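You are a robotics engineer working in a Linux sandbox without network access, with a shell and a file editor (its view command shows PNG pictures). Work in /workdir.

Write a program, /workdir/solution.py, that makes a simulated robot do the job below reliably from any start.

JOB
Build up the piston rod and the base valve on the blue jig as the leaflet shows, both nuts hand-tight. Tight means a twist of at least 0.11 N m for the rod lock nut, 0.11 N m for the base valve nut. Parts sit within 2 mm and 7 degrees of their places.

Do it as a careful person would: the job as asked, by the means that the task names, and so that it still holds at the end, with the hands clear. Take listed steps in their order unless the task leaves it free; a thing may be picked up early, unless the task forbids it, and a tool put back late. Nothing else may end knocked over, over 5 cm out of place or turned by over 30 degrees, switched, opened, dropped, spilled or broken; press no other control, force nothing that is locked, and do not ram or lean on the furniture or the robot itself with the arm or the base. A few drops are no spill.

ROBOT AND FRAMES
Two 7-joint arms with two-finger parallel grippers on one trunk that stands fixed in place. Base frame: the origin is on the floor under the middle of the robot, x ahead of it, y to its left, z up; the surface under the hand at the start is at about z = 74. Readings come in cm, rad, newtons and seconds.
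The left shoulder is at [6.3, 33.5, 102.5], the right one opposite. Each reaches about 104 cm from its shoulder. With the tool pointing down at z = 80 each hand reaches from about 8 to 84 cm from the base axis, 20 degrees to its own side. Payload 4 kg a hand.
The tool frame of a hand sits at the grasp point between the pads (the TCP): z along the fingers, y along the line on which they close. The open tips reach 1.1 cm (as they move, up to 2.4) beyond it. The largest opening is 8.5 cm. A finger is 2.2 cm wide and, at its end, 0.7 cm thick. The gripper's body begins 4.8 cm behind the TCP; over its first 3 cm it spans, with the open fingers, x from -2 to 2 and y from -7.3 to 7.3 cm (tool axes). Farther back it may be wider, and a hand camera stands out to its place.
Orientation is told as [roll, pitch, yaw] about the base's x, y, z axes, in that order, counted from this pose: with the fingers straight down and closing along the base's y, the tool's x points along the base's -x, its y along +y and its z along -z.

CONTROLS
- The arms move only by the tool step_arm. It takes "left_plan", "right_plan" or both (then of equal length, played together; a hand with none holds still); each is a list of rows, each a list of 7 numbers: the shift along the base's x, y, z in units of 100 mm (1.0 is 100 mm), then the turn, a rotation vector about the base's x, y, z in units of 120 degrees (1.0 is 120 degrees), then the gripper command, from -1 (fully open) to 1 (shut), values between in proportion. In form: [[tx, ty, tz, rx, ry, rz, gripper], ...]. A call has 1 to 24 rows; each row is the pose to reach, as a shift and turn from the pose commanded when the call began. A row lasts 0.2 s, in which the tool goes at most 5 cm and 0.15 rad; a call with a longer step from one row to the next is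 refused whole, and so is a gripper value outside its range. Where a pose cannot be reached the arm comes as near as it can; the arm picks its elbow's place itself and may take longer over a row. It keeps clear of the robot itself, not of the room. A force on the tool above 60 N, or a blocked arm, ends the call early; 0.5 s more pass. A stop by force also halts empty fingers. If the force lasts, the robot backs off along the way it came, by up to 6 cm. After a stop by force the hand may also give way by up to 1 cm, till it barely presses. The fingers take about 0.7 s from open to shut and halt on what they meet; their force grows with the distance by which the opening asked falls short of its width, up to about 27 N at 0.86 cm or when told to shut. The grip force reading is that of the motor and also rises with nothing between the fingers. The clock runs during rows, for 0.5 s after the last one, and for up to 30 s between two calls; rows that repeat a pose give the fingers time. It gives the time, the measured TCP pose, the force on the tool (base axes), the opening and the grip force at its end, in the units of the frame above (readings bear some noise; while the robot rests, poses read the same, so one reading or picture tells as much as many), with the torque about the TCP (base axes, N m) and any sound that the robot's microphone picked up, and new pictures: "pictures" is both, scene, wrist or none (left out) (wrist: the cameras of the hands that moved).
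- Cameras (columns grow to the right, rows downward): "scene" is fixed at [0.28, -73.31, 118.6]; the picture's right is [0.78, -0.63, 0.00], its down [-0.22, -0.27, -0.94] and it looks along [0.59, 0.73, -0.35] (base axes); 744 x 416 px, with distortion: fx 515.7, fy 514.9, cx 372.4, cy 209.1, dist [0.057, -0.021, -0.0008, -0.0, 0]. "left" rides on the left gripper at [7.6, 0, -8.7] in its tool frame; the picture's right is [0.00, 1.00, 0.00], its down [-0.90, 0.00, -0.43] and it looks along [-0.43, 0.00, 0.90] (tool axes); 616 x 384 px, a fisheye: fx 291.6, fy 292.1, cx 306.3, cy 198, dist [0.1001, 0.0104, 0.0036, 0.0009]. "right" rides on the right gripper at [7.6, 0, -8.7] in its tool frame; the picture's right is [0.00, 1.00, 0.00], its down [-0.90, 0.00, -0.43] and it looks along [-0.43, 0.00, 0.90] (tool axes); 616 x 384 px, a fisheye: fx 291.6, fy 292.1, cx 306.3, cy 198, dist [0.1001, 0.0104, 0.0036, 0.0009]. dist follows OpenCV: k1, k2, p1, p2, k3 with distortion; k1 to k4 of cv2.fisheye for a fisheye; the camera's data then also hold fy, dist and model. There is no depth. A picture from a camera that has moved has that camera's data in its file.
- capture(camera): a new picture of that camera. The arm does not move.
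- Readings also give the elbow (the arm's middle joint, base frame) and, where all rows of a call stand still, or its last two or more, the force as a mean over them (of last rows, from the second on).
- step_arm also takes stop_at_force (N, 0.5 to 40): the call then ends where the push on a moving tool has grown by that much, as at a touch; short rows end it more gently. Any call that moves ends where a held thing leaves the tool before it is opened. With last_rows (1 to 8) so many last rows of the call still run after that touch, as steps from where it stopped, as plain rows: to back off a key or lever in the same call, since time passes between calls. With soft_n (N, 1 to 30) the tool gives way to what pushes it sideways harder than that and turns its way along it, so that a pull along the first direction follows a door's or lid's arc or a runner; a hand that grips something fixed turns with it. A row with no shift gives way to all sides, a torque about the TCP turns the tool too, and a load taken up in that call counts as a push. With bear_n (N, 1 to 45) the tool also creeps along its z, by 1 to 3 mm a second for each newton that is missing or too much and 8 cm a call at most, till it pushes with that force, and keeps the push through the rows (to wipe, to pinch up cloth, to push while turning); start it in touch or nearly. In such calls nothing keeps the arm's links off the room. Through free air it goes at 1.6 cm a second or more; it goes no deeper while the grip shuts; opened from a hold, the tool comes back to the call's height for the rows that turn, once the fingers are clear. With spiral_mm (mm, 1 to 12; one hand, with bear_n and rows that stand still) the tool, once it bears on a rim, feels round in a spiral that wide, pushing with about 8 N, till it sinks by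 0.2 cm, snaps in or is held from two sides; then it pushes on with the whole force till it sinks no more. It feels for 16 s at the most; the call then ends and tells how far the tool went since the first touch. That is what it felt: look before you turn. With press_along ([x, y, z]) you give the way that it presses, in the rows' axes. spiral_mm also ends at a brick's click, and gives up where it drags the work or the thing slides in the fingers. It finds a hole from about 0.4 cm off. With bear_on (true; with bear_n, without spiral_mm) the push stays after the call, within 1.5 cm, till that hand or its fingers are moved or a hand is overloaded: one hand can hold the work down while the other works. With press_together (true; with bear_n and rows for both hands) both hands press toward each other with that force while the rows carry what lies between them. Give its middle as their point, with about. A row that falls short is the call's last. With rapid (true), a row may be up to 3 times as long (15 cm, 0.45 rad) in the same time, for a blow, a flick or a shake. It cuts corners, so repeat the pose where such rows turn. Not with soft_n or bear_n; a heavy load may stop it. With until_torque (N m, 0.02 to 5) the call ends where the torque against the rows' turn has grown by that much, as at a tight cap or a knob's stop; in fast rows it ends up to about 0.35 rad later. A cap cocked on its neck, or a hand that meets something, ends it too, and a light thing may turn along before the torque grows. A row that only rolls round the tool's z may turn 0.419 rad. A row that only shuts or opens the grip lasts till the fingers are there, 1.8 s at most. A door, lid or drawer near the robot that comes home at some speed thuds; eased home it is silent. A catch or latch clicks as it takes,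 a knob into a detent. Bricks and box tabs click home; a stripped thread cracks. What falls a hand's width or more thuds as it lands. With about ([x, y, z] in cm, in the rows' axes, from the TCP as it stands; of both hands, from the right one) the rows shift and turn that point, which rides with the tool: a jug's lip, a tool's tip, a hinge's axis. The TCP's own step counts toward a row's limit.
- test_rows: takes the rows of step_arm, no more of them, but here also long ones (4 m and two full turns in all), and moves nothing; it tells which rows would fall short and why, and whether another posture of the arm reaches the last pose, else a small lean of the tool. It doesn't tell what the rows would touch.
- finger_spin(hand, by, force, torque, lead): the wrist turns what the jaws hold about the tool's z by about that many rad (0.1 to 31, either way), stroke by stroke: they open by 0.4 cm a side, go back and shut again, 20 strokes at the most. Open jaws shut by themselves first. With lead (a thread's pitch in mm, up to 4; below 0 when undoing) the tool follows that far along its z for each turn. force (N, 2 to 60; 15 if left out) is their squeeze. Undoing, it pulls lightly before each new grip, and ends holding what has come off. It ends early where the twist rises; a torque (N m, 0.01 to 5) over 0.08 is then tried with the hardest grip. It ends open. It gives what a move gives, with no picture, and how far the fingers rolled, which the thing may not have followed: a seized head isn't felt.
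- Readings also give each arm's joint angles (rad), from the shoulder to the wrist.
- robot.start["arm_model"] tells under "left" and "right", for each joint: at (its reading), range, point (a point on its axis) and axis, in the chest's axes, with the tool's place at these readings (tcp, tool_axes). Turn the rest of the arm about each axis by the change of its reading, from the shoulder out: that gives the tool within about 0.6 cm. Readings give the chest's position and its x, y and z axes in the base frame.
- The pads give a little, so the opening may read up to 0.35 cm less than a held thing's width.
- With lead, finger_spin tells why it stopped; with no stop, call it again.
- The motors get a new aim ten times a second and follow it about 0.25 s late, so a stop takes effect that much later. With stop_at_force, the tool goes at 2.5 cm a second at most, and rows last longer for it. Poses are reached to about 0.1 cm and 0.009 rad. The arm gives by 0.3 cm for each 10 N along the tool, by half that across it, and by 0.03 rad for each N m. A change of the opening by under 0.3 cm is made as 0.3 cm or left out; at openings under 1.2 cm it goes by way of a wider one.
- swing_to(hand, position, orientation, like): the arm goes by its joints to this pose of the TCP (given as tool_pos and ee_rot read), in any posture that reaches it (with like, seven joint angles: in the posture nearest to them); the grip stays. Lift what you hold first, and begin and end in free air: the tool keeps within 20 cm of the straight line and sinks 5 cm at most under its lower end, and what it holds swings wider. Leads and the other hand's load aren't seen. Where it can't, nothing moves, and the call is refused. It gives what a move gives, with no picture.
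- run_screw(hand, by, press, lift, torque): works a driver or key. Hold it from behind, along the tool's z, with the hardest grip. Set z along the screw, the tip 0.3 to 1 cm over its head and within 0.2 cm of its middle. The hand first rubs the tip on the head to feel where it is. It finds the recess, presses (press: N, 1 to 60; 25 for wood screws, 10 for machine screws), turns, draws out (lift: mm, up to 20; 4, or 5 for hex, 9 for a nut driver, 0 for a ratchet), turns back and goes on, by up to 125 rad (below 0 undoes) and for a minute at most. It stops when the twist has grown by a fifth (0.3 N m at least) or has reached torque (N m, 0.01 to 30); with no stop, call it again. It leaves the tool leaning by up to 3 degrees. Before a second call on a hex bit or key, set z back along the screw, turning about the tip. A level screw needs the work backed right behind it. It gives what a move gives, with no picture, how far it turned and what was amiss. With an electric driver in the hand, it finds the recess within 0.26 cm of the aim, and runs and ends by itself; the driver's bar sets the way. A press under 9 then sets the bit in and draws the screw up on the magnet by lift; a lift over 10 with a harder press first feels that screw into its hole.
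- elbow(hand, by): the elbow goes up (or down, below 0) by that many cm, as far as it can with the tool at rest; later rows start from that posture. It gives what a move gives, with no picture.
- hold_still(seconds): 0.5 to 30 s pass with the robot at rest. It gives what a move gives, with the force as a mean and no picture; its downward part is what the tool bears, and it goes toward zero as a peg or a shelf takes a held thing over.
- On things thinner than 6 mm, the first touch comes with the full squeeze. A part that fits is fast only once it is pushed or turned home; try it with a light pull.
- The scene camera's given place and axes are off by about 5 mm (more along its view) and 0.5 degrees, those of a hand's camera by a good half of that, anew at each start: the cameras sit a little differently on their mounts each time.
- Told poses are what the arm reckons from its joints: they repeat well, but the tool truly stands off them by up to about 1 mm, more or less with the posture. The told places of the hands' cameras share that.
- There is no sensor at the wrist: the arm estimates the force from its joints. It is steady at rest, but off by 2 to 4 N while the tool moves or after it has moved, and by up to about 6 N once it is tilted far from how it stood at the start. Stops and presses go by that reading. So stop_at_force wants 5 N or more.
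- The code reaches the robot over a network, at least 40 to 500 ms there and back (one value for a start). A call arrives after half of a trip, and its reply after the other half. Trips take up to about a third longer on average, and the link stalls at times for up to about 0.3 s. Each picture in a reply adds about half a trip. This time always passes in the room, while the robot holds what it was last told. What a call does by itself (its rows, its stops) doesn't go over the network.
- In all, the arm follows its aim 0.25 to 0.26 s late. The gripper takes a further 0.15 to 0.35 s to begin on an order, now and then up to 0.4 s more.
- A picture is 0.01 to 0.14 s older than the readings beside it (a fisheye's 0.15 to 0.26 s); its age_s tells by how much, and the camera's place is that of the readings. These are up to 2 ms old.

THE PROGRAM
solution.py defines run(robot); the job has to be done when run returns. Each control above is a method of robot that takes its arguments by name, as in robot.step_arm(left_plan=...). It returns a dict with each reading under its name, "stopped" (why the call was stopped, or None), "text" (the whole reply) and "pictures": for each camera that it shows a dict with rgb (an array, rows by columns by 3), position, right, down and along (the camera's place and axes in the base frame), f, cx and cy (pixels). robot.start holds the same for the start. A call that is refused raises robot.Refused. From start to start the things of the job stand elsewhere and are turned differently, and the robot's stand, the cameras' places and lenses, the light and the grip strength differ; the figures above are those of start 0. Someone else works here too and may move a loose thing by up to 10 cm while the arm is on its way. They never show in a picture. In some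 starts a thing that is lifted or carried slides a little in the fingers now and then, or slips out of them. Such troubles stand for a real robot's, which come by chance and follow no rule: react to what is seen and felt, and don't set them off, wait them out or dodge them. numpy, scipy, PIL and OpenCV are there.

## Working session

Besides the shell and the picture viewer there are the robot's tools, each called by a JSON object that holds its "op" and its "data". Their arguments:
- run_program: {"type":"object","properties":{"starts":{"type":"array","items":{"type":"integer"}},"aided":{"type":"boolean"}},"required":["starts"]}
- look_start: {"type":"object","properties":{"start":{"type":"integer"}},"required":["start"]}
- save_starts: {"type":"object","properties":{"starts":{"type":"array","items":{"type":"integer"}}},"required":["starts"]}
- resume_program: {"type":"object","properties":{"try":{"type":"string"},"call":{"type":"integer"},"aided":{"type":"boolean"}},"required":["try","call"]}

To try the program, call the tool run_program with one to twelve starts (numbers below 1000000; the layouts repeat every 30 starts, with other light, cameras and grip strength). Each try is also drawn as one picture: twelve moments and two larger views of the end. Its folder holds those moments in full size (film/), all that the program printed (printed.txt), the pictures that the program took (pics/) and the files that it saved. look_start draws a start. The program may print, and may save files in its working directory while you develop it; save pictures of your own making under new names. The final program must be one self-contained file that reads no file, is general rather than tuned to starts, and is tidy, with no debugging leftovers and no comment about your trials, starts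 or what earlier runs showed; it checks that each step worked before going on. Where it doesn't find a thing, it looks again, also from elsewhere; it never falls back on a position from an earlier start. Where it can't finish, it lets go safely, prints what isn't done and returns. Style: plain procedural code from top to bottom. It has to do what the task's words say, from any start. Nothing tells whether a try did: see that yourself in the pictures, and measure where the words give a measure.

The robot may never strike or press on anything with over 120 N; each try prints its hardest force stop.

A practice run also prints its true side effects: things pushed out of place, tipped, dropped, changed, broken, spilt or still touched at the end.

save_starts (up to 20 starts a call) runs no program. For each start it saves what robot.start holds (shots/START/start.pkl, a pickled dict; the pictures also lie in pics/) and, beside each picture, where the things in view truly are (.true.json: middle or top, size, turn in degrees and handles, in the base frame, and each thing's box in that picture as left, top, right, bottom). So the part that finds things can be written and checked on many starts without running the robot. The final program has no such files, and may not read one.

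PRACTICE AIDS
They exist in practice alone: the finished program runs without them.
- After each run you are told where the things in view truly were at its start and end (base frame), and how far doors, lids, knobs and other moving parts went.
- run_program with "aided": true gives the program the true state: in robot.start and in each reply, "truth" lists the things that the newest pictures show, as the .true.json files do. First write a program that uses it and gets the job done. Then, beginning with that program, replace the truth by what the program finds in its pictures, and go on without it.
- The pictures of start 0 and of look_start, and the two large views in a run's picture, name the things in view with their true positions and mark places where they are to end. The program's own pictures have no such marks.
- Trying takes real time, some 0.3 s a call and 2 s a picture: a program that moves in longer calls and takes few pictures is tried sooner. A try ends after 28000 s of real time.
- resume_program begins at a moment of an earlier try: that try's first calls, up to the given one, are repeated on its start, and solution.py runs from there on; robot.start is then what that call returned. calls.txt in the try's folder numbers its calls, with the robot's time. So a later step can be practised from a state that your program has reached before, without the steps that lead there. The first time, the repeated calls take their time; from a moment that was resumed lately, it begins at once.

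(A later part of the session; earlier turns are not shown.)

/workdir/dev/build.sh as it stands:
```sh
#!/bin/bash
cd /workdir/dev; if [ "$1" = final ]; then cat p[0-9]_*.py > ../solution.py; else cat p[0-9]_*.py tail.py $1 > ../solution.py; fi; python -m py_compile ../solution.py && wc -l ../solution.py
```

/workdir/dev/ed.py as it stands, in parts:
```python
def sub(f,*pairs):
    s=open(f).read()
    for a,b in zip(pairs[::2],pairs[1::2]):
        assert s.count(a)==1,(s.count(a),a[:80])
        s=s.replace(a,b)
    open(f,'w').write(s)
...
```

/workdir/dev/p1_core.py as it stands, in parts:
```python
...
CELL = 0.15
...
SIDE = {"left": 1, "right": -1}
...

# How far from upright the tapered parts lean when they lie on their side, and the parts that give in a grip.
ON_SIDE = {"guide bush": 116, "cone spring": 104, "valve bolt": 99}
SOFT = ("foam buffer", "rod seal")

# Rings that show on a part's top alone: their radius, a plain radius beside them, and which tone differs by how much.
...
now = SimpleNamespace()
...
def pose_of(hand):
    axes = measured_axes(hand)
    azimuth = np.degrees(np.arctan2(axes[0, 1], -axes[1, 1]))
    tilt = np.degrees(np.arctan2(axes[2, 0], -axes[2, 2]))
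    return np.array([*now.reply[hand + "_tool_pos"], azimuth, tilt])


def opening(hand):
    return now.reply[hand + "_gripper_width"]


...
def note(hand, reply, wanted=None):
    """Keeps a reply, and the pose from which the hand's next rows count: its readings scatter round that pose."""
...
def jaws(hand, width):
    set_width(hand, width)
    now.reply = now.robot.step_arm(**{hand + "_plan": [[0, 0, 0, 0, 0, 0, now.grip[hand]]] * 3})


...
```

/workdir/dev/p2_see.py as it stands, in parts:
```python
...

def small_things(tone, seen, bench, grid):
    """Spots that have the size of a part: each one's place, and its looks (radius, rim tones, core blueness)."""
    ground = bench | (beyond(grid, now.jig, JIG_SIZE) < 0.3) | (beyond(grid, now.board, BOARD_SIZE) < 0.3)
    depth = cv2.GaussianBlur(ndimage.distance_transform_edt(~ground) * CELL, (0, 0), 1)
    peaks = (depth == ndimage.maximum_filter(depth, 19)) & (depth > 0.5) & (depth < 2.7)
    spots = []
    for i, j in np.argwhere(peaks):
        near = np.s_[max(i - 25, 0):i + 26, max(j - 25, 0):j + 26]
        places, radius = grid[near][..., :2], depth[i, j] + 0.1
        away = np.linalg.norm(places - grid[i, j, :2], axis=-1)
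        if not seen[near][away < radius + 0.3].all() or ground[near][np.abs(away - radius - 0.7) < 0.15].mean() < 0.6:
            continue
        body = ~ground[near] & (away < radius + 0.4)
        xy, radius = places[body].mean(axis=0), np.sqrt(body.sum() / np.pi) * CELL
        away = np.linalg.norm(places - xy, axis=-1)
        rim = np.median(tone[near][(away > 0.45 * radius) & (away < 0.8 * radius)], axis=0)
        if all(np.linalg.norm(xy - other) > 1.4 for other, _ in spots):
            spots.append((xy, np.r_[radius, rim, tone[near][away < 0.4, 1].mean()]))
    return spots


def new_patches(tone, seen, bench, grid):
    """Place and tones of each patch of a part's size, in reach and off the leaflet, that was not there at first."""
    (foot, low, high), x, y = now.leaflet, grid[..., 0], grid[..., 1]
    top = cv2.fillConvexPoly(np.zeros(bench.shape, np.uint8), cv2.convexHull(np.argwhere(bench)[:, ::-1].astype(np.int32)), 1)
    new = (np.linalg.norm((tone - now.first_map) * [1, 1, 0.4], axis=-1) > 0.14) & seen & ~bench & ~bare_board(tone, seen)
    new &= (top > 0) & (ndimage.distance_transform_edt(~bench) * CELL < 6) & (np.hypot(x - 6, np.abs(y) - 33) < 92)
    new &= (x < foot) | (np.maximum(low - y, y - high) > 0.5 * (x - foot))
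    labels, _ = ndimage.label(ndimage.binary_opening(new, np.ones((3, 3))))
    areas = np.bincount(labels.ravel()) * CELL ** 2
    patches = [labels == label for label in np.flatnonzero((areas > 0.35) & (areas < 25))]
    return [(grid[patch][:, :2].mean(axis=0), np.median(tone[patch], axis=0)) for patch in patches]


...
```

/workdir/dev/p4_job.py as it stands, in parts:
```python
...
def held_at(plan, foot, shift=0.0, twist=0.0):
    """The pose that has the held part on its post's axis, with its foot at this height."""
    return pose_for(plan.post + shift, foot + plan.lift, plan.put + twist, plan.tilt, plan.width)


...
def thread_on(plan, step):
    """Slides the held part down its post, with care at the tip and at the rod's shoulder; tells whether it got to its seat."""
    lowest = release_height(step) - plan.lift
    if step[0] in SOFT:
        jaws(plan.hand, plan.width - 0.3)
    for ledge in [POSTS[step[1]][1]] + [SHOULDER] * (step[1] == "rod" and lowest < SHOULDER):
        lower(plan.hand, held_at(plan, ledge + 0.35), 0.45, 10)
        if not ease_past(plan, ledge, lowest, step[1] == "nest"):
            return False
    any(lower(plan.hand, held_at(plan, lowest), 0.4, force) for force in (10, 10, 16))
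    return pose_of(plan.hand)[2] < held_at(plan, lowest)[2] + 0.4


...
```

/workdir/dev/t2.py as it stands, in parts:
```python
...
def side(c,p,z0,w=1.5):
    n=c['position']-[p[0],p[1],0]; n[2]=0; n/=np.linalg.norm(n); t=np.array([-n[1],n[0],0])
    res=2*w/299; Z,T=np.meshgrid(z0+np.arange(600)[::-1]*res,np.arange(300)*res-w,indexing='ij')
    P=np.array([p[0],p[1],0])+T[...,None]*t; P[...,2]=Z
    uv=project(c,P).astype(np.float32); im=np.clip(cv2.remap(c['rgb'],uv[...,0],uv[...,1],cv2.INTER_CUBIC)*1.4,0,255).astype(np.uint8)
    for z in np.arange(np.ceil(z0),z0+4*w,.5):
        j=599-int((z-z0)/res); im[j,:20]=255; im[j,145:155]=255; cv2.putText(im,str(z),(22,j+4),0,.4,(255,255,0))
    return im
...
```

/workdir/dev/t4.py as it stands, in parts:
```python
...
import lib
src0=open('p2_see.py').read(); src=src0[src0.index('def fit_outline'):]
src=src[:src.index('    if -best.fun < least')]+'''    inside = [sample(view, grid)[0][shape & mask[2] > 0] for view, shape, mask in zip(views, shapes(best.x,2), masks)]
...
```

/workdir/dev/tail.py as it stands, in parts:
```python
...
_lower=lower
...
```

```bash
cd /workdir/dev; ls ../runs | tail -30 | tr '\n' ' '; echo; python an2.py 037; for d in ../runs/037_*; do echo == $d; grep -n "grasp  -> False" -B6 $d/trace.txt | grep -v "way_between\|elbow" | sed 's/  */ /g' | cut -c1-230 | head -12; done 2>/dev/null | head -120
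```

```text
035_start290 035_start291 035_start292 035_start293 035_start294 035_start295 036_start296 036_start297 036_start300 036_start301 036_start302 036_start303 036_start304 036_start305 036_start309 036_start317 036_start328 036_start329 037_start306 037_start307 037_start310 037_start311 037_start312 037_start314 037_start316 037_start319 037_start331 037_start332 037_start339 037_start347 
306 nut@376 d SLIP g! I(66,28,9)
307 seal@115 g! I(73,29,0)
310 seal@114 g! I(70,28,0)
311 buffer@60 g! I(78,34,2) | nut@410 d on! m! d | spring@694 g! I(56,-38,0) g! I(56,-38,0)
312 large@291 m! | nut@669 g! I- S I(50,-15,179)
314 seal@113 on! d I- S I- S I- S I(62,-2,83) T g! m! I- S I- S m! I- S S I(62,-2,84) T g! I(61,-2,66) T g! I(63,-2,1) T! S I- S I- FAIL
316 seal@108 on! d I- S I- S S I- S S I- S I- S I- S S I- FAIL
319 seal@114 SLIP S I(55,16,180) | large@367 SLIP S m! | nut@473 SLIP S I(50,26,10) | large@744 I(49,1,2) SLIP S I- | spring@817 I(67,8,2) d
331 spring@630 g! I(76,-16,1)
332 seal@106 I(69,9,1) | sleeve@369 SLIP g! I(56,-33,0)
339 bush@154 I(82,36,9) | nut@409 S
347 bush@130 SLIP g! I(68,16,2) | spring@651 g! I(66,-0,0) d high
== ../runs/037_start306
417- 407 818.8 face_share (view,rod lock nut,[65.99 27.92],74.00) -> 1.00
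418- 407 818.8 strangers_near (view,<rod lock nut [65.99 27.92] foot 74.0 lean 0 to -8>) -> False
419- 407 818.8 >grasp (<rod lock nut [65.99 27.92] left t0 11/-30 post [64.91 2.57]>,[65.99 27.92 81.94 11.04 0. ],[65.99 27.92 76.64 11.04 0. ])
420- 411 826.7 holds (<rod lock nut [65.99 27.92] left t0 11/-30 post [64.91 2.57]>) -> True
421- 413 829.9 move! left want [65.99 27.92 81.94 11.04 0. ] at [66. 27.94 81.95 11.32 0.17] F [1.7, 0.6, -0.3] w 0.64 stopped in row 3 (left hand): the held thing left the tool; the commanded pose is now the measured one
422- 413 829.9 holds (<rod lock nut [65.99 27.92] left t0 11/-30 post [64.91 2.57]>) -> False
423: 413 829.9 grasp -> False
== ../runs/037_start307
65- 119 241.7 part_centre (view,rod seal,[68.87 21.71],74.00,0.84) -> [68.97 21.61]
66- 119 241.7 face_share (view,rod seal,[68.97 21.61],74.00) -> 1.00
67- 119 241.7 strangers_near (view,<rod seal [68.97 21.61] foot 74.0 lean 0 to 0>) -> False
68- 119 241.7 >grasp (<rod seal [68.97 21.61] left t38 -10/-30 post [59.97 7.45]>,[ 68.42 21.71 82. -10. 38. ],[ 68.42 21.71 76.7 -10. 38. ])
69- 123 249.6 holds (<rod seal [68.97 21.61] left t38 -10/-30 post [59.97 7.45]>) -> False
70- 126 255.2 holds (<rod seal [68.97 21.61] left t38 -10/-30 post [59.97 7.45]>) -> False
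71: 126 255.2 grasp -> False
== ../runs/037_start310
65- 117 248.2 part_centre (view,rod seal,[67.82 33.21],74.00,0.84) -> [67.84 33.3 ]
66- 117 248.2 face_share (view,rod seal,[67.84 33.3 ],74.00) -> 1.00
67- 117 248.2 strangers_near (view,<rod seal [67.84 33.3 ] foot 74.0 lean 0 to 0>) -> False
68- 117 248.2 >grasp (<rod seal [67.84 33.3 ] left t38 0/-20 post [64.82 7.72]>,[67.28 33.3 82. 0. 38. ],[67.28 33.3 76.7 0. 38. ])
69- 121 256.4 holds (<rod seal [67.84 33.3 ] left t38 0/-20 post [64.82 7.72]>) -> False
70- 124 261.5 holds (<rod seal [67.84 33.3 ] left t38 0/-20 post [64.82 7.72]>) -> False
71: 124 261.5 grasp -> False
== ../runs/037_start311
11- 66 133.7 >take (<foam buffer [72.74 39.05] left t38 10/-20 post [70.04 7.44]>)
12- 70 139.9 part_centre (view,foam buffer,[72.74 39.05],74.00,0.84) -> [72.75 39.09]
13- 70 139.9 face_share (view,foam buffer,[72.75 39.09],74.00) -> 1.00
14- 70 139.9 >grasp (<foam buffer [72.75 39.09] left t38 10/-20 post [70.04 7.44]>,[72.18 38.99 82.02 10. 38. ],[72.18 38.99 76.72 10. 38. ])
15- 74 148.0 holds (<foam buffer [72.75 39.09] left t38 10/-20 post [70.04 7.44]>) -> False
16- 77 153.0 holds (<foam buffer [72.75 39.09] left t38 10/-20 post [70.04 7.44]>) -> False
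17: 77 153.0 grasp -> False
--
596- 710 1410.9 lower right want [ 55.76 -37.61 76.87 -10. 7. ] at [ 55.72 -37.62 76.93 -10.12 6.93] F [-0.5, 0.5, 0.1] w 1.84 g 0.1 
597- 711 1411.8 lower right want [ 55.76 -37.61 76.82 -10. 7. ] at [ 55.76 -37.65 76.83 -9.6 6.93] F [-0.9, 0.4, 0.8] w 1.88 g 0.9 
598- 712 1412.8 lower right want [ 55.76 -37.61 76.77 -10. 7. ] at [ 55.78 -37.64 76.79 -9.6 6.93] F [-0.7, 0.4, 1.8] w 1.88 g 1.1 
599- 713 1413.7 lower right want [ 55.76 -37.61 76.72 -10. 7. ] at [ 55.78 -37.63 76.75 -10.18 6.99] F [-0.4, 0.5, 2.9] w 1.92 g 1.5 
== ../runs/037_start312
550- 682 1341.2 part_centre (view,base valve nut,[44.47 -7.27],74.00,0.84) -> [44.51 -7.27]
551- 682 1341.2 face_share (view,base valve nut,[44.51 -7.27],74.00) -> 1.00
552- 682 1341.2 strangers_near (view,<base valve nut [44.51 -7.27] foot 74.0 lean 0 to 0>) -> False
553- 682 1341.2 >grasp (<base valve nut [44.51 -7.27] right t0 45/0 post [59.96 -2.57]>,[44.51 -7.27 81.94 45.04 0. ],[44.51 -7.27 76.59 45.04 0. ])
554- 686 1349.9 holds (<base valve nut [44.51 -7.27] right t0 45/0 post [59.96 -2.57]>) -> False
555- 689 1354.9 holds (<base valve nut [44.51 -7.27] right t0 45/0 post [59.96 -2.57]>) -> False
556: 689 1354.9 grasp -> False
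== ../runs/037_start314
129- 281 587.9 truth 
130- 281 587.9 inspect -> None
131- 281 587.9 choose_turn (<rod seal [61.72 -2.46] foot 75.2 lean 83.22 to 176>) -> <turn rod seal left grip [59.54 -2.3 77.67 -4.15 52. ] -> t-31 w3.6 pt [0.85 0. 2.12] rest 0.55>
132- 282 601.0 >grasp (<turn rod seal left grip [59.54 -2.3 77.67 -4.15 52. ] -> t-31 w3.6 pt [0.85 0. 2.12] rest 0.55>,[59.54 -2.3 82.67 -4.15 52. ],[59.54 -2.3 77.67 -4.15 52. ])
133- 286 609.6 holds (<turn rod seal left grip [59.54 -2.3 77.67 -4.15 52. ] -> t-31 w3.6 pt [0.85 0. 2.12] rest 0.55>) -> False
134- 289 614.2 holds (<turn rod seal left grip [59.54 -2.3 77.67 -4.15 52. ] -> t-31 w3.6 pt [0.85 0. 2.12] rest 0.55>) -> False
135: 289 614.2 grasp -> False
--
170- 448 959.0 truth 
171- 448 959.0 inspect -> None
172- 448 959.0 choose_turn (<rod seal [61.72 -2.44] foot 75.2 lean 83.83 to 175>) -> <turn rod seal left grip [59.53 -2.26 77.67 -4.7 52. ] -> t-32 w3.6 pt [0.85 0. 2.12] rest 0.55>
173- 449 971.6 >grasp (<turn rod seal left grip [59.53 -2.26 77.67 -4.7 52. ] -> t-32 w3.6 pt [0.85 0. 2.12] rest 0.55>,[59.53 -2.26 82.67 -4.7 52. ],[59.53 -2.26 77.67 -4.7 52. ])
== ../runs/037_start316
== ../runs/037_start319
== ../runs/037_start331
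537- 645 1457.5 lower right want [ 76.11 -15.89 76.92 50. 7. ] at [ 76.07 -15.86 76.97 50.28 6.99] F [2.6, -0.2, 2.0] w 1.89 g 0.0 
538- 646 1458.5 lower right want [ 76.11 -15.89 76.87 50. 7. ] at [ 76.04 -15.86 76.86 50.28 6.99] F [1.2, -0.7, 2.2] w 1.89 g 0.1 
539- 647 1459.6 lower right want [ 76.11 -15.89 76.82 50. 7. ] at [ 76.15 -15.94 76.86 49.71 6.99] F [2.2, 1.5, 1.3] w 1.89 g 0.0 
540- 648 1461.4 lower right want [ 76.11 -15.89 76.77 50. 7. ] at [ 76.08 -15.92 76.76 49.82 6.99] F [2.0, 0.2, 2.2] w 1.92 g 1.5 
541- 648 1461.4 wedge -> None
542- 651 1466.3 holds (<cone spring [ 76.17 -15.81] right t7 50/20 post [ 65.08 -17.48]>) -> False
543: 651 1466.3 grasp -> False
== ../runs/037_start332
371- 372 816.9 face_share (view,spacer sleeve,[ 56.31 -33.3 ],74.00) -> 1.00
372- 372 816.9 strangers_near (view,<spacer sleeve [ 56.31 -33.3 ] foot 74.0 lean 0 to 0>) -> False
373- 372 816.9 >grasp (<spacer sleeve [ 56.31 -33.3 ] right t38 -40/30 post [65.18 -2.46]>,[ 55.82 -32.89 82.1 -40. 38. ],[ 55.82 -32.89 76.75 -40. 38. ])
374- 376 825.5 holds (<spacer sleeve [ 56.31 -33.3 ] right t38 -40/30 post [65.18 -2.46]>) -> True
375- 378 829.2 move! right want [ 55.82 -32.89 82.1 -40. 38. ] at [ 55.84 -32.91 82.12 -40.01 37.7 ] F [-0.6, 1.1, -0.4] w 0.8 stopped in row 3 (right hand): the held thing left the tool; the commanded pose is now the measured one
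376- 378 829.2 holds (<spacer sleeve [ 56.31 -33.3 ] right t38 -40/30 post [65.18 -2.46]>) -> False
377: 378 829.2 grasp -> False
== ../runs/037_start339
== ../runs/037_start347
92- 133 281.7 face_share (view,guide bush,[68.02 16.01],74.00) -> 1.00
93- 133 281.7 strangers_near (view,<guide bush [68.02 16.01] foot 74.0 lean 0 to 0>) -> False
94- 133 281.7 >grasp (<guide bush [68.02 16.01] left t38 -30/-30 post [60.24 7.34]>,[ 67.5 16.31 82.06 -30. 38. ],[ 67.5 16.31 77.36 -30. 38. ])
95- 137 289.2 holds (<guide bush [68.02 16.01] left t38 -30/-30 post [60.24 7.34]>) -> True
96- 138 291.0 move! left want [ 67.5 16.31 79.36 -30. 38. ] at [ 67.47 16.32 79.32 -29.96 37.87] F [0.0, -1.6, 0.2] w 1.85 stopped in row 7 (left hand): the held thing left the tool; the commanded pose is now the measured one
97- 139 292.0 holds (<guide bush [68.02 16.01] left t38 -30/-30 post [60.24 7.34]>) -> False
98: 139 292.0 grasp -> False
--
547- 659 1271.4 lower right want [65.84 0.13 76.97 0. 7. ] at [65.83 0.12 76.97 0.4 7.33] F [0.0, -0.3, 1.6] w 1.85 g 0.1 
548- 660 1272.2 lower right want [65.84 0.13 76.92 0. 7. ] at [65.83 0.16 76.91 0.08 6.99] F [-0.1, -0.4, 1.2] w 1.85 g 0.4 
549- 661 1273.0 lower right want [65.84 0.13 76.87 0. 7. ] at [65.82 0.19 76.92 0.08 7.1 ] F [0.1, 0.0, 1.0] w 1.85 g 0.1 
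550- 662 1274.5 lower right want [65.84 0.13 76.82 0. 7. ] at [65.84 0.12 76.86 0.08 7.1 ] F [-0.5, 0.6, 2.7] w 1.89 g 1.5 
```

```bash
cd /workdir/dev; for d in ../runs/037_start314 ../runs/037_start316; do echo == $d; awk '/>thread_on \(<rod seal/{f=1} f{print} /thread_on  ->/{if(f){exit}}' $d/trace.txt | sed 's/  */ /g' | cut -c1-210; done; echo; for d in ../runs/03[0-7]_*; do awk -v d=${d:8} '/>thread_on \(<(rod seal|foam)/{f=1;n=0;name=$4} f&&/lower!/{n++} /thread_on  ->/{if(f){ if (n>0 || $NF=="False") print d,name,n,$NF; f=0}}' $d/trace.txt; done | tr '\n' ';'
```

```text
== ../runs/037_start314
 132 268.6 >thread_on (<rod seal [51.45 -3.96] left t38 -40/-30 post [65.08 -2.4 ]>,(rod seal,rod,7.80))
 136 275.1 ease_past (<rod seal [51.45 -3.96] left t38 -40/-30 post [65.08 -2.4 ]>,94.50,82.30,False) -> True
 143 289.3 ease_past (<rod seal [51.45 -3.96] left t38 -40/-30 post [65. -2.35]>,89.60,82.30,False) -> True
 144 290.8 lower! left want [ 64.52 -2.07 85. -30.03 38. ] at [ 64.59 -2.04 91.81 -29.89 38.27] F [0.7, 1.0, 3.6] w 3.28 g 0.1 stopped in row 4 (left hand): the force on the tool changed by as much
 145 292.2 lower! left want [ 64.52 -2.07 85. -30.03 38. ] at [ 64.59 -2.05 91.8 -29.71 38.27] F [1.5, 0.8, 5.5] w 3.28 g 0.3 stopped in row 4 (left hand): the force on the tool changed by as much
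 146 293.9 lower! left want [ 64.52 -2.07 85. -30.03 38. ] at [ 64.62 -2.04 91.78 -30.03 38.33] F [2.0, 0.5, 4.8] w 3.31 g 0.2 stopped in row 6 (left hand): the force on the tool changed by as much
 146 293.9 thread_on -> False
== ../runs/037_start316
 120 240.3 >thread_on (<rod seal [ 52.02 -12.67] left t38 -40/-30 post [64.99 -7.45]>,(rod seal,rod,7.80))
 124 247.0 ease_past (<rod seal [ 52.02 -12.67] left t38 -40/-30 post [64.99 -7.45]>,94.50,82.30,False) -> True
 127 253.4 ease_past (<rod seal [ 52.02 -12.67] left t38 -40/-30 post [64.99 -7.45]>,89.60,82.30,False) -> True
 128 254.8 lower! left want [ 64.5 -7.17 85. -30.28 38. ] at [ 64.57 -7.1 91.54 -30.26 37.99] F [1.9, 2.9, 2.3] w 3.33 g 0.8 stopped in row 4 (left hand): the force on the tool changed by as much
 129 256.2 lower! left want [ 64.5 -7.17 85. -30.28 38. ] at [ 64.57 -7.09 91.53 -30.08 38.22] F [-0.1, 5.4, 0.8] w 3.33 g 1.6 stopped in row 4 (left hand): the force on the tool changed by as much
 130 257.9 lower! left want [ 64.5 -7.17 85. -30.28 38. ] at [ 64.57 -7.1 91.52 -30.41 38.22] F [1.4, 4.0, 3.0] w 3.33 g 0.7 stopped in row 5 (left hand): the force on the tool changed by as much
 130 257.9 thread_on -> False

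030_start253 (<foam 13 False;030_start254 (<foam 2 True;030_start255 (<foam 1 True;030_start255 (<rod 3 True;030_start257 (<foam 2 True;030_start257 (<rod 2 True;030_start261 (<foam 1 True;030_start263 (<foam 2 True;030_start264 (<foam 2 True;032_start266 (<foam 1 True;032_start267 (<foam 3 True;034_start275 (<foam 1 True;034_start275 (<rod 2 False;034_start276 (<foam 1 True;034_start277 (<foam 2 True;034_start278 (<foam 2 True;034_start279 (<rod 2 True;034_start281 (<foam 2 True;034_start283 (<foam 1 True;034_start283 (<rod 2 True;034_start299 (<rod 13 False;035_start284 (<foam 2 True;035_start284 (<rod 3 False;035_start285 (<foam 1 True;035_start287 (<foam 1 True;035_start288 (<rod 1 True;035_start290 (<rod 2 True;035_start293 (<foam 2 True;035_start293 (<rod 2 True;035_start295 (<foam 1 True;036_start300 (<rod 1 True;036_start329 (<rod 2 True;037_start307 (<rod 1 True;037_start314 (<rod 3 False;037_start316 (<rod 3 False;
```

```bash
cd /workdir/dev; for d in ../runs/030_start253 ../runs/034_start275 ../runs/034_start299 ../runs/035_start284 ../runs/030_start255 ../runs/035_start290; do echo == $d; awk '/>thread_on \(<(rod seal|foam)/{f=1;b=""} f{b=b "\n" $0} /thread_on  ->/{if(f){ if (b ~ /lower!/) print b; f=0}}' $d/trace.txt | sed 's/  */ /g; s/stopped in row.*//; s/(<[^>]*>//' | cut -c1-170 | head -14; done
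```

```text
== ../runs/030_start253

 116 228.1 >thread_on ,(foam buffer,rod,4.20))
 119 233.0 lower! right want [59.18 6.71 96.52 40.05 38. ] at [59.24 6.71 97.26 39.97 38.27] F [1.5, 1.7, 0.8] w 2.84 g 15.2 
 121 236.7 lower! right want [59.25 6.77 96.52 40.05 38. ] at [59.2 6.78 97.25 40.03 38.1 ] F [1.5, 1.0, 1.3] w 2.84 g 15.7 
 123 240.5 lower! right want [59.12 6.65 96.52 40.05 38. ] at [59.15 6.59 97.24 40.03 38.1 ] F [1.7, 0.4, 1.9] w 2.84 g 15.7 
 125 244.5 lower! right want [59.13 6.78 96.52 40.05 38. ] at [59.13 6.77 97.24 39.97 37.99] F [0.9, -0.1, 1.2] w 2.84 g 15.8 
 127 248.5 lower! right want [59.24 6.64 96.52 40.05 38. ] at [59.22 6.6 97.25 40.03 37.99] F [1.3, 1.5, 2.2] w 2.84 g 15.8 
 129 252.3 lower! right want [59.2 6.87 96.52 40.05 38. ] at [59.17 6.88 97.24 40.03 37.99] F [1.0, 0.9, 1.5] w 2.84 g 15.8 
 131 256.3 lower! right want [59.17 6.55 96.52 40.05 38. ] at [59.16 6.54 97.24 40.03 38.33] F [0.8, 1.8, 1.4] w 2.84 g 15.7 
 133 260.4 lower! right want [59.03 6.72 96.52 40.05 38. ] at [59.02 6.75 97.21 39.91 37.82] F [1.8, 0.3, 1.1] w 2.84 g 15.3 
 135 264.2 lower! right want [59.34 6.7 96.52 40.05 38. ] at [59.39 6.66 97.25 40.01 37.87] F [1.7, 1.1, 2.3] w 2.84 g 15.7 
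 137 268.2 lower! right want [59.31 6.81 96.52 40.05 38. ] at [59.29 6.78 97.23 40.36 38.27] F [2.0, 1.5, 1.8] w 2.84 g 15.4 
 139 272.0 lower! right want [59.06 6.61 96.52 40.05 38. ] at [59.08 6.59 97.23 40.31 37.82] F [1.3, 2.3, 1.5] w 2.84 g 15.3 
 141 276.3 lower! right want [59.08 6.83 96.52 40.05 38. ] at [59.03 6.85 97.21 39.79 38.16] F [2.3, 1.9, 1.7] w 2.84 g 15.7 
== ../runs/034_start275

 71 149.8 >thread_on ,(foam buffer,rod,4.20))
 74 155.2 ease_past ,94.50,82.30,False) -> True
 77 162.0 lower! left want [ 59.3 -2.06 91.62 -30.04 38. ] at [ 59.31 -2.07 92.14 -30.12 37.93] F [0.7, -1.3, 0.5] w 3.23 g 25.6 
 79 166.9 ease_past ,89.60,82.30,False) -> True
 80 171.0 thread_on -> True

 135 285.8 >thread_on ,(rod seal,rod,7.80))
 138 291.4 ease_past ,94.50,82.30,False) -> True
 141 298.5 ease_past ,89.60,82.30,False) -> True
 142 300.4 lower! left want [ 59.25 -2.05 85. -30.04 38. ] at [ 59.29 -2.11 90.03 -30.04 37.87] F [4.1, -2.5, -3.1] w 3.54 g 27.3 
 143 301.9 lower! left want [ 59.25 -2.05 85. -30.04 38. ] at [ 59.29 -2.12 89.55 -30.01 38.1 ] F [5.9, -2.2, -3.6] w 3.54 g 27.1 
 144 305.0 thread_on -> False
== ../runs/034_start299

 139 291.2 >thread_on ,(rod seal,rod,7.80))
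 142 297.2 ease_past ,94.50,82.30,False) -> True
 145 303.1 lower! left want [ 59.55 -2.21 91.6 -30. 38. ] at [ 59.48 -2.28 92.72 -30.27 38.56] F [0.6, 0.2, 1.1] w 2.76 g 9.9 
 147 306.8 lower! left want [ 59.63 -2.26 91.6 -30. 38. ] at [ 59.58 -2.37 92.67 -30.38 38.45] F [0.0, -1.6, 1.0] w 2.76 g 5.3 
 149 310.2 lower! left want [ 59.47 -2.17 91.6 -30. 38. ] at [ 59.42 -2.23 92.76 -30.23 38.1 ] F [0.9, -2.5, 0.0] w 2.76 g 5.3 
 151 313.4 lower! left want [ 59.6 -2.13 91.6 -30. 38. ] at [ 59.49 -2.26 92.75 -29.91 37.99] F [0.0, -0.9, -0.2] w 2.76 g 4.8 
 153 316.9 lower! left want [ 59.51 -2.29 91.6 -30. 38. ] at [ 59.47 -2.29 92.72 -30.02 38.39] F [0.5, 0.1, 0.7] w 2.76 g 4.8 
 155 320.3 lower! left want [ 59.7 -2.17 91.6 -30. 38. ] at [ 59.61 -2.35 92.72 -30.06 38.5 ] F [1.0, 0.8, 0.1] w 2.76 g 5.5 
 157 323.3 lower! left want [ 59.4 -2.25 91.6 -30. 38. ] at [ 59.35 -2.27 92.68 -30.22 38.22] F [0.6, 0.4, 0.4] w 2.76 g 6.3 
 159 326.4 lower! left want [ 59.51 -2.06 91.6 -30. 38. ] at [ 59.37 -2.23 92.68 -30.61 38.51] F [0.1, 0.1, 0.1] w 2.76 g 5.2 
 161 329.8 lower! left want [ 59.59 -2.37 91.6 -30. 38. ] at [ 59.57 -2.42 92.68 -30.18 37.87] F [-0.9, 1.2, 1.5] w 2.76 g 5.6 
 163 333.2 lower! left want [ 59.69 -2.29 91.6 -30. 38. ] at [ 59.66 -2.41 92.68 -30.03 38.39] F [-1.7, -0.2, 0.3] w 2.76 g 5.4 
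 165 336.7 lower! left want [ 59.41 -2.13 91.6 -30. 38. ] at [ 59.46 -2.23 92.75 -29.99 38.16] F [-1.0, 1.2, -0.1] w 2.76 g 5.6 
== ../runs/035_start284

 69 161.1 >thread_on ,(foam buffer,rod,4.20))
 72 166.8 ease_past ,94.50,82.30,False) -> True
 75 174.0 lower! left want [ 64.46 -2.11 91.55 -30.23 44. ] at [ 64.41 -2.07 92.14 -30.19 44.12] F [-1.6, -0.1, 1.8] w 3.35 g 18.4 
 77 178.6 lower! left want [ 64.54 -2.15 91.55 -30.23 44. ] at [ 64.38 -2.07 92.1 -30.19 44.12] F [-1.6, 0.6, 1.0] w 3.41 g 19.7 
 79 183.5 ease_past ,89.60,82.30,False) -> True
 80 187.8 thread_on -> True

 186 433.0 >thread_on ,(rod seal,rod,7.80))
 189 439.2 ease_past ,94.50,82.30,False) -> True
 192 446.5 ease_past ,89.60,82.30,False) -> True
 193 448.3 lower! left want [ 64.66 -2.23 85. -30.23 38. ] at [ 64.7 -2.27 91.36 -30.18 38.27] F [-1.5, -0.2, 1.6] w 3.48 g 17.5 
 194 449.9 lower! left want [ 64.66 -2.23 85. -30.23 38. ] at [ 64.7 -2.28 91.36 -30.26 38.1 ] F [-1.8, -0.3, 1.8] w 3.48 g 17.9 
 195 451.8 lower! left want [ 64.66 -2.23 85. -30.23 38. ] at [ 64.69 -2.27 91.35 -30.22 38.5 ] F [-1.4, -1.0, 1.0] w 3.48 g 17.7 
== ../runs/030_start255

 68 160.0 >thread_on ,(foam buffer,rod,4.20))
 71 166.3 ease_past ,94.50,82.30,False) -> True
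 74 173.9 lower! right want [64.39 -7.64 91.62 19.98 38. ] at [64.44 -7.6 92.28 19.92 38.1 ] F [0.1, -1.4, -0.6] w 3.29 g 32.1 
 76 178.8 ease_past ,89.60,82.30,False) -> True
 77 183.2 thread_on -> True

 127 299.9 >thread_on ,(rod seal,rod,7.80))
 130 305.9 ease_past ,94.50,82.30,False) -> True
 134 314.9 move! left want [ 64.54 -7.19 92.65 -30.02 38. ] at [ 64.45 -7.17 92.07 -30.1 37.82] F [-1.2, -3.3, -2.6] w 3.48 
 135 316.9 ease_past ,89.60,82.30,False) -> True
 136 319.0 lower! left want [ 64.54 -7.19 85. -30.02 38. ] at [ 64.5 -7.14 90.04 -30.13 37.87] F [-2.8, -1.2, -3.0] w 3.48 g 32.5 
 137 320.7 lower! left want [ 64.54 -7.19 85. -30.02 38. ] at [ 64.5 -7.16 89.63 -30.18 37.99] F [-3.4, -2.5, -3.8] w 3.48 g 32.8 
 138 322.3 lower! left want [ 64.54 -7.19 85. -30.02 38. ] at [ 64.49 -7.17 89.53 -30.18 37.99] F [-4.1, -0.5, -2.4] w 3.48 g 33.0 
== ../runs/035_start290

 204 495.8 >thread_on ,(rod seal,rod,7.80))
 207 501.6 ease_past ,94.50,82.30,False) -> True
 210 509.2 lower! left want [ 59.6 7.8 91.6 -30.1 38. ] at [ 59.57 7.79 92.14 -30.05 38.39] F [-0.6, 0.3, -0.7] w 3.57 g 23.9 
 212 514.2 lower! left want [ 59.68 7.75 91.6 -30.1 38. ] at [ 59.58 7.8 92.15 -30.03 37.99] F [-1.6, 0.6, -0.5] w 3.57 g 23.7 
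 214 519.3 ease_past ,89.60,82.30,False) -> True
 215 523.6 thread_on -> True
```

```bash
cd /workdir/dev; cat > x10.py <<'EOF'

# experiment: how a soft ring goes down the rod with different grips
def _tru(name):
    r=now.robot.capture(camera='scene')
    t=[t for t in (r.get('truth') or []) if t['name']==name]
    return f"{t[0]['centre']} tilt {t[0].get('tilt')} size {t[0].get('size')}" if t else None
def run(robot):
    now.robot, now.aim = robot, {}
    for hand in SIDE: note(hand, robot.start)
    now.reply=robot.start
    now.grip={'left':1-2.6/4.27,'right':-1.0}
    h='left'
    plan=SimpleNamespace(hand=h,post=np.array([65.08,-2.4]),lift=0.2,put=-30,tilt=38,width=3.6)
    def rep(tag): print(tag,pose_of(h)[:3],'foot %.2f'%(pose_of(h)[2]-held_at(plan,0)[2]),'w',opening(h),'g',now.reply[h+'_finger_force'],'F',now.reply[h+'_ft_force'],'|',_tru('rod seal'),(now.reply['stopped'] or '')[:40],flush=True)
    rep('start')
    jaws(h,ASK); rep('eased')
    for foot in (94.85,93.8,89.95,89.6,89.3,89.0,88.7,88.3,87.5,85,82.3):
        _lower(h,held_at(plan,foot),0.08 if 88.2<foot<89.9 or foot==93.8 else 0.4,10); rep(foot)
ASK=3.3
EOF
./build.sh x10.py; sed -n '128,134p' ../runs/037_start314/calls.txt | cut -c1-150
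```

```text
1506 ../solution.py
128 261.9 s step_arm
129 263.1 s step_arm
130 266.1 s step_arm
131 266.9 s step_arm
132 268.6 s step_arm
133 269.9 s step_arm
134 270.7 s step_arm
```

{"op": "resume_program", "data": {"try": "037_start314", "call": 132, "aided": true}}

```text
start 314: the program ran to its end; ended at 293 s after 25 calls; force stops 0; side effects: w rod seal is still touched; picture: runs/038_start314/film.png
truly, at the start (base frame, cm): foam buffer middle [83.3, 0.7, 75.3], turned -161.0 degrees; striker cap middle [36.8, 15.8, 74.5], turned -127.0 degrees; rod seal middle [51.4, -4.0, 74.4], turned 121.0 degrees; guide bush middle [58.2, 11.3, 75.0], turned 13.0 degrees; rebound bumper middle [71.3, 14.9, 74.5], turned 30.0 degrees; top-out spring middle [56.2, -13.9, 75.3], turned 103.0 degrees; spring collar middle [55.7, 5.3, 74.4], turned -39.0 degrees; stop plate middle [66.6, -39.4, 76.1], turned -91.0 degrees; small valve disc middle [66.9, -28.2, 76.0], turned -91.0 degrees; large valve disc middle [72.5, -28.3, 76.0], turned -91.0 degrees; banded piston middle [51.0, -18.8, 74.7], turned -137.0 degrees; large valve disc middle [72.3, -33.9, 76.0], turned -91.0 degrees; small valve disc middle [66.7, -33.8, 76.0], turned -91.0 degrees; spacer sleeve middle [49.4, -13.3, 74.5], turned -135.0 degrees; valve body middle [52.2, -31.6, 74.5], turned 4.0 degrees; large valve disc middle [72.2, -39.5, 76.0], turned -91.0 degrees
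truly, at the end (base frame, cm): foam buffer middle [65.0, -2.5, 79.5], turned -121.0 degrees; striker cap middle [65.0, -2.5, 81.3], turned -161.0 degrees; rod seal middle [65.0, -2.5, 89.1], turned 118.0 degrees; guide bush middle [58.2, 11.3, 75.0], turned 13.0 degrees; rebound bumper middle [71.3, 14.9, 74.5], turned 30.0 degrees; top-out spring middle [56.2, -13.9, 75.3], turned 103.0 degrees; spring collar middle [55.7, 5.3, 74.4], turned -39.0 degrees; stop plate middle [66.6, -39.4, 76.1], turned -91.0 degrees; small valve disc middle [66.9, -28.2, 76.0], turned -91.0 degrees; large valve disc middle [72.5, -28.3, 76.0], turned -91.0 degrees; banded piston middle [51.0, -18.8, 74.7], turned -137.0 degrees; large valve disc middle [72.3, -33.9, 76.0], turned -91.0 degrees; small valve disc middle [66.7, -33.8, 76.0], turned -91.0 degrees; spacer sleeve middle [49.4, -13.3, 74.5], turned -135.0 degrees; valve body middle [52.2, -31.6, 74.5], turned 4.0 degrees; large valve disc middle [72.2, -39.5, 76.0], turned -91.0 degrees
start [64.64 -2.11 97.95] foot 95.25 w 3.08 g 12.6 F [-1.0, 0.8, 2.1] | [65.1, -2.5, 95.7] tilt 0 size [3.6, 3.6, 0.9] 
eased [64.62 -2.11 97.98] foot 95.28 w 3.28 g 0.0 F [-1.0, 0.8, 2.0] | [65.0, -2.4, 89.5] tilt 20 size [3.6, 3.6, 0.9] 
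94.85 [64.56 -2.06 97.57] foot 94.87 w 3.28 g 0.1 F [0.9, -0.3, 0.9] | [65.0, -2.4, 89.5] tilt 21 size [3.6, 3.6, 0.9] 
93.8 [64.58 -2.15 96.5 ] foot 93.80 w 3.28 g 0.3 F [0.1, -0.3, -0.8] | [65.0, -2.4, 89.5] tilt 21 size [3.6, 3.6, 0.9] 
89.95 [64.59 -2.13 92.68] foot 89.98 w 3.28 g 0.1 F [0.7, -1.1, 1.7] | [65.0, -2.4, 89.5] tilt 21 size [3.6, 3.6, 0.9] 
89.6 [64.59 -2.18 92.36] foot 89.66 w 3.28 g 0.2 F [1.0, -1.8, 1.8] | [65.0, -2.4, 89.5] tilt 20 size [3.6, 3.6, 0.9] 
89.3 [64.55 -2.19 92.17] foot 89.47 w 3.31 g 0.6 F [-0.8, -4.9, 3.9] | [65.0, -2.4, 89.5] tilt 19 size [3.6, 3.6, 0.9] 
89.0 [64.59 -2.23 91.94] foot 89.24 w 3.31 g 1.2 F [-2.5, -4.3, 5.5] | [65.0, -2.4, 89.4] tilt 15 size [3.6, 3.6, 0.9] 
88.7 [64.62 -2.27 91.67] foot 88.97 w 3.35 g 1.9 F [-3.4, -4.5, 6.7] | [65.0, -2.5, 89.3] tilt 11 size [3.6, 3.6, 0.9] 
88.3 [64.6  -2.28 91.54] foot 88.84 w 3.45 g 3.9 F [-2.3, -4.6, 11.9] | [65.0, -2.5, 89.2] tilt 10 size [3.6, 3.6, 0.9] 
87.5 [64.57 -2.31 91.57] foot 88.87 w 3.31 g 1.2 F [-0.2, -1.0, 1.6] | [65.0, -2.5, 89.2] tilt 10 size [3.6, 3.6, 0.9] stopped in row 4 (left hand): the force 
85 [64.59 -2.3  91.59] foot 88.89 w 3.31 g 1.2 F [-1.1, -2.1, 2.2] | [65.0, -2.5, 89.2] tilt 10 size [3.6, 3.6, 0.9] stopped in row 4 (left hand): the force 
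82.3 [64.57 -2.29 91.58] foot 88.88 w 3.31 g 1.9 F [-1.8, -2.2, 2.2] | [65.0, -2.5, 89.1] tilt 10 size [3.6, 3.6, 0.9] stopped in row 4 (left hand): the force
```

```bash
cd /workdir/dev; sed -i 's/^ASK=.*/ASK=2.6/; s/    jaws(h,ASK); rep/    ASK>2.6 and jaws(h,ASK); rep/' x10.py; ./build.sh x10.py
```

```text
1506 ../solution.py
```

{"op": "resume_program", "data": {"try": "037_start314", "call": 132, "aided": true}}

```text
start 314: the program ran to its end; ended at 292 s after 24 calls; force stops 0; side effects: w rod seal is still touched; picture: runs/039_start314/film.png
truly, at the start (base frame, cm): foam buffer middle [83.3, 0.7, 75.3], turned -161.0 degrees; striker cap middle [36.8, 15.8, 74.5], turned -127.0 degrees; rod seal middle [51.4, -4.0, 74.4], turned 121.0 degrees; guide bush middle [58.2, 11.3, 75.0], turned 13.0 degrees; rebound bumper middle [71.3, 14.9, 74.5], turned 30.0 degrees; top-out spring middle [56.2, -13.9, 75.3], turned 103.0 degrees; spring collar middle [55.7, 5.3, 74.4], turned -39.0 degrees; stop plate middle [66.6, -39.4, 76.1], turned -91.0 degrees; small valve disc middle [66.9, -28.2, 76.0], turned -91.0 degrees; large valve disc middle [72.5, -28.3, 76.0], turned -91.0 degrees; banded piston middle [51.0, -18.8, 74.7], turned -137.0 degrees; large valve disc middle [72.3, -33.9, 76.0], turned -91.0 degrees; small valve disc middle [66.7, -33.8, 76.0], turned -91.0 degrees; spacer sleeve middle [49.4, -13.3, 74.5], turned -135.0 degrees; valve body middle [52.2, -31.6, 74.5], turned 4.0 degrees; large valve disc middle [72.2, -39.5, 76.0], turned -91.0 degrees
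truly, at the end (base frame, cm): foam buffer middle [65.0, -2.5, 79.5], turned -121.0 degrees; striker cap middle [65.0, -2.5, 81.3], turned -161.0 degrees; rod seal middle [65.0, -2.4, 82.7], turned 133.0 degrees; guide bush middle [58.2, 11.3, 75.0], turned 13.0 degrees; rebound bumper middle [71.3, 14.9, 74.5], turned 30.0 degrees; top-out spring middle [56.2, -13.9, 75.3], turned 103.0 degrees; spring collar middle [55.7, 5.3, 74.4], turned -39.0 degrees; stop plate middle [66.6, -39.4, 76.1], turned -91.0 degrees; small valve disc middle [66.9, -28.2, 76.0], turned -91.0 degrees; large valve disc middle [72.5, -28.3, 76.0], turned -91.0 degrees; banded piston middle [51.0, -18.8, 74.7], turned -137.0 degrees; large valve disc middle [72.3, -33.9, 76.0], turned -91.0 degrees; small valve disc middle [66.7, -33.8, 76.0], turned -91.0 degrees; spacer sleeve middle [49.4, -13.3, 74.5], turned -135.0 degrees; valve body middle [52.2, -31.6, 74.5], turned 4.0 degrees; large valve disc middle [72.2, -39.5, 76.0], turned -91.0 degrees
start [64.64 -2.11 97.95] foot 95.25 w 3.08 g 12.6 F [-1.0, 0.8, 2.1] | [65.1, -2.5, 95.7] tilt 0 size [3.6, 3.6, 0.9] 
eased [64.64 -2.11 97.95] foot 95.25 w 3.08 g 12.6 F [-1.0, 0.8, 2.1] | [65.1, -2.5, 95.7] tilt 0 size [3.6, 3.6, 0.9] 
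94.85 [64.53 -2.1  97.54] foot 94.84 w 3.08 g 12.3 F [0.4, -0.6, 1.7] | [65.0, -2.5, 95.3] tilt 0 size [3.6, 3.6, 0.9] 
93.8 [64.58 -2.1  96.49] foot 93.79 w 3.52 g 29.5 F [2.2, -0.5, 0.8] | [65.0, -2.4, 94.2] tilt 0 size [3.6, 3.6, 0.9] 
89.95 [64.6  -2.18 92.68] foot 89.98 w 3.52 g 30.8 F [-0.8, -2.3, 0.7] | [65.1, -2.5, 90.4] tilt 0 size [3.6, 3.6, 0.9] 
89.6 [64.53 -2.11 92.35] foot 89.65 w 3.52 g 30.0 F [-0.5, -2.2, -0.7] | [65.0, -2.4, 90.1] tilt 0 size [3.6, 3.6, 0.9] 
89.3 [64.55 -2.12 92.04] foot 89.34 w 3.52 g 29.4 F [-0.4, -2.5, -0.1] | [65.0, -2.5, 89.8] tilt 0 size [3.6, 3.6, 0.9] 
89.0 [64.55 -2.12 91.69] foot 88.99 w 3.52 g 30.0 F [1.0, -4.4, 0.6] | [65.0, -2.5, 89.4] tilt 0 size [3.6, 3.6, 0.9] 
88.7 [64.57 -2.14 91.42] foot 88.72 w 3.52 g 29.7 F [0.4, -2.7, 1.3] | [65.0, -2.5, 89.1] tilt 0 size [3.6, 3.6, 0.9] 
88.3 [64.58 -2.13 91.  ] foot 88.30 w 3.52 g 30.0 F [1.1, -1.2, -0.1] | [65.0, -2.5, 88.7] tilt 0 size [3.6, 3.6, 0.9] 
87.5 [64.58 -2.1  90.14] foot 87.44 w 3.52 g 30.0 F [0.5, -4.0, 0.8] | [65.0, -2.5, 87.9] tilt 1 size [3.6, 3.6, 0.9] 
85 [64.6  -2.13 87.71] foot 85.01 w 3.52 g 29.7 F [-1.6, -1.4, 0.7] | [65.0, -2.5, 85.5] tilt 0 size [3.6, 3.6, 0.9] 
82.3 [64.56 -2.1  84.98] foot 82.28 w 3.48 g 29.8 F [0.4, -1.3, 0.6] | [65.0, -2.4, 82.7] tilt 0 size [3.6, 3.6, 0.9]
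```

```bash
cd /workdir/dev; cat ed.py; cat > /tmp/ed1.py <<'EOF'
import sys; sys.path.insert(0,'/workdir/dev')
from ed import *
sub('p4_job.py','''    if step[0] in SOFT:
        jaws(plan.hand, plan.width - 0.3)
''','')
sub('p1_core.py','''# How far from upright the tapered parts lean when they lie on their side, and the parts that give in a grip.''','''# How far from upright the tapered parts lean when they lie on their side.''')
sub('p1_core.py','''SOFT = ("foam buffer", "rod seal")
''','')
sub('p2_see.py','''    new &= (top > 0) & (ndimage.distance_transform_edt(~bench) * CELL < 6) & (np.hypot(x - 6, np.abs(y) - 33) < 92)
''','''    new &= (top > 0) & (ndimage.distance_transform_edt(~bench) * CELL < 6) & in_reach(grid)
''')
sub('p2_see.py','''    peaks = (depth == ndimage.maximum_filter(depth, 19)) & (depth > 0.5) & (depth < 2.7)
''','''    peaks = (depth == ndimage.maximum_filter(depth, 19)) & (depth > 0.5) & (depth < 2.7) & in_reach(grid)
''')
sub('p2_see.py','''def small_things(''','''def in_reach(points):
    return np.hypot(points[..., 0] - 6, np.abs(points[..., 1]) - 33) < 92


def small_things(''')
EOF
python /tmp/ed1.py; ./build.sh
```

```text
def sub(f,*pairs):
    s=open(f).read()
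    for a,b in zip(pairs[::2],pairs[1::2]):
        assert s.count(a)==1,(s.count(a),a[:80])
        s=s.replace(a,b)
    open(f,'w').write(s)
def fn(f,name,text):
    import re
    s=open(f).read(); m=re.search(r'^def %s\(.*?(?=^def |^# -----|\Z)'%name,s,re.S|re.M); assert m,name
    tail='\n\n\n' if m.end()<len(s) else '\n'
    s=s[:m.start()]+(text.strip('\n')+tail if text else '')+s[m.end():]; open(f,'w').write(s)
1488 ../solution.py
```

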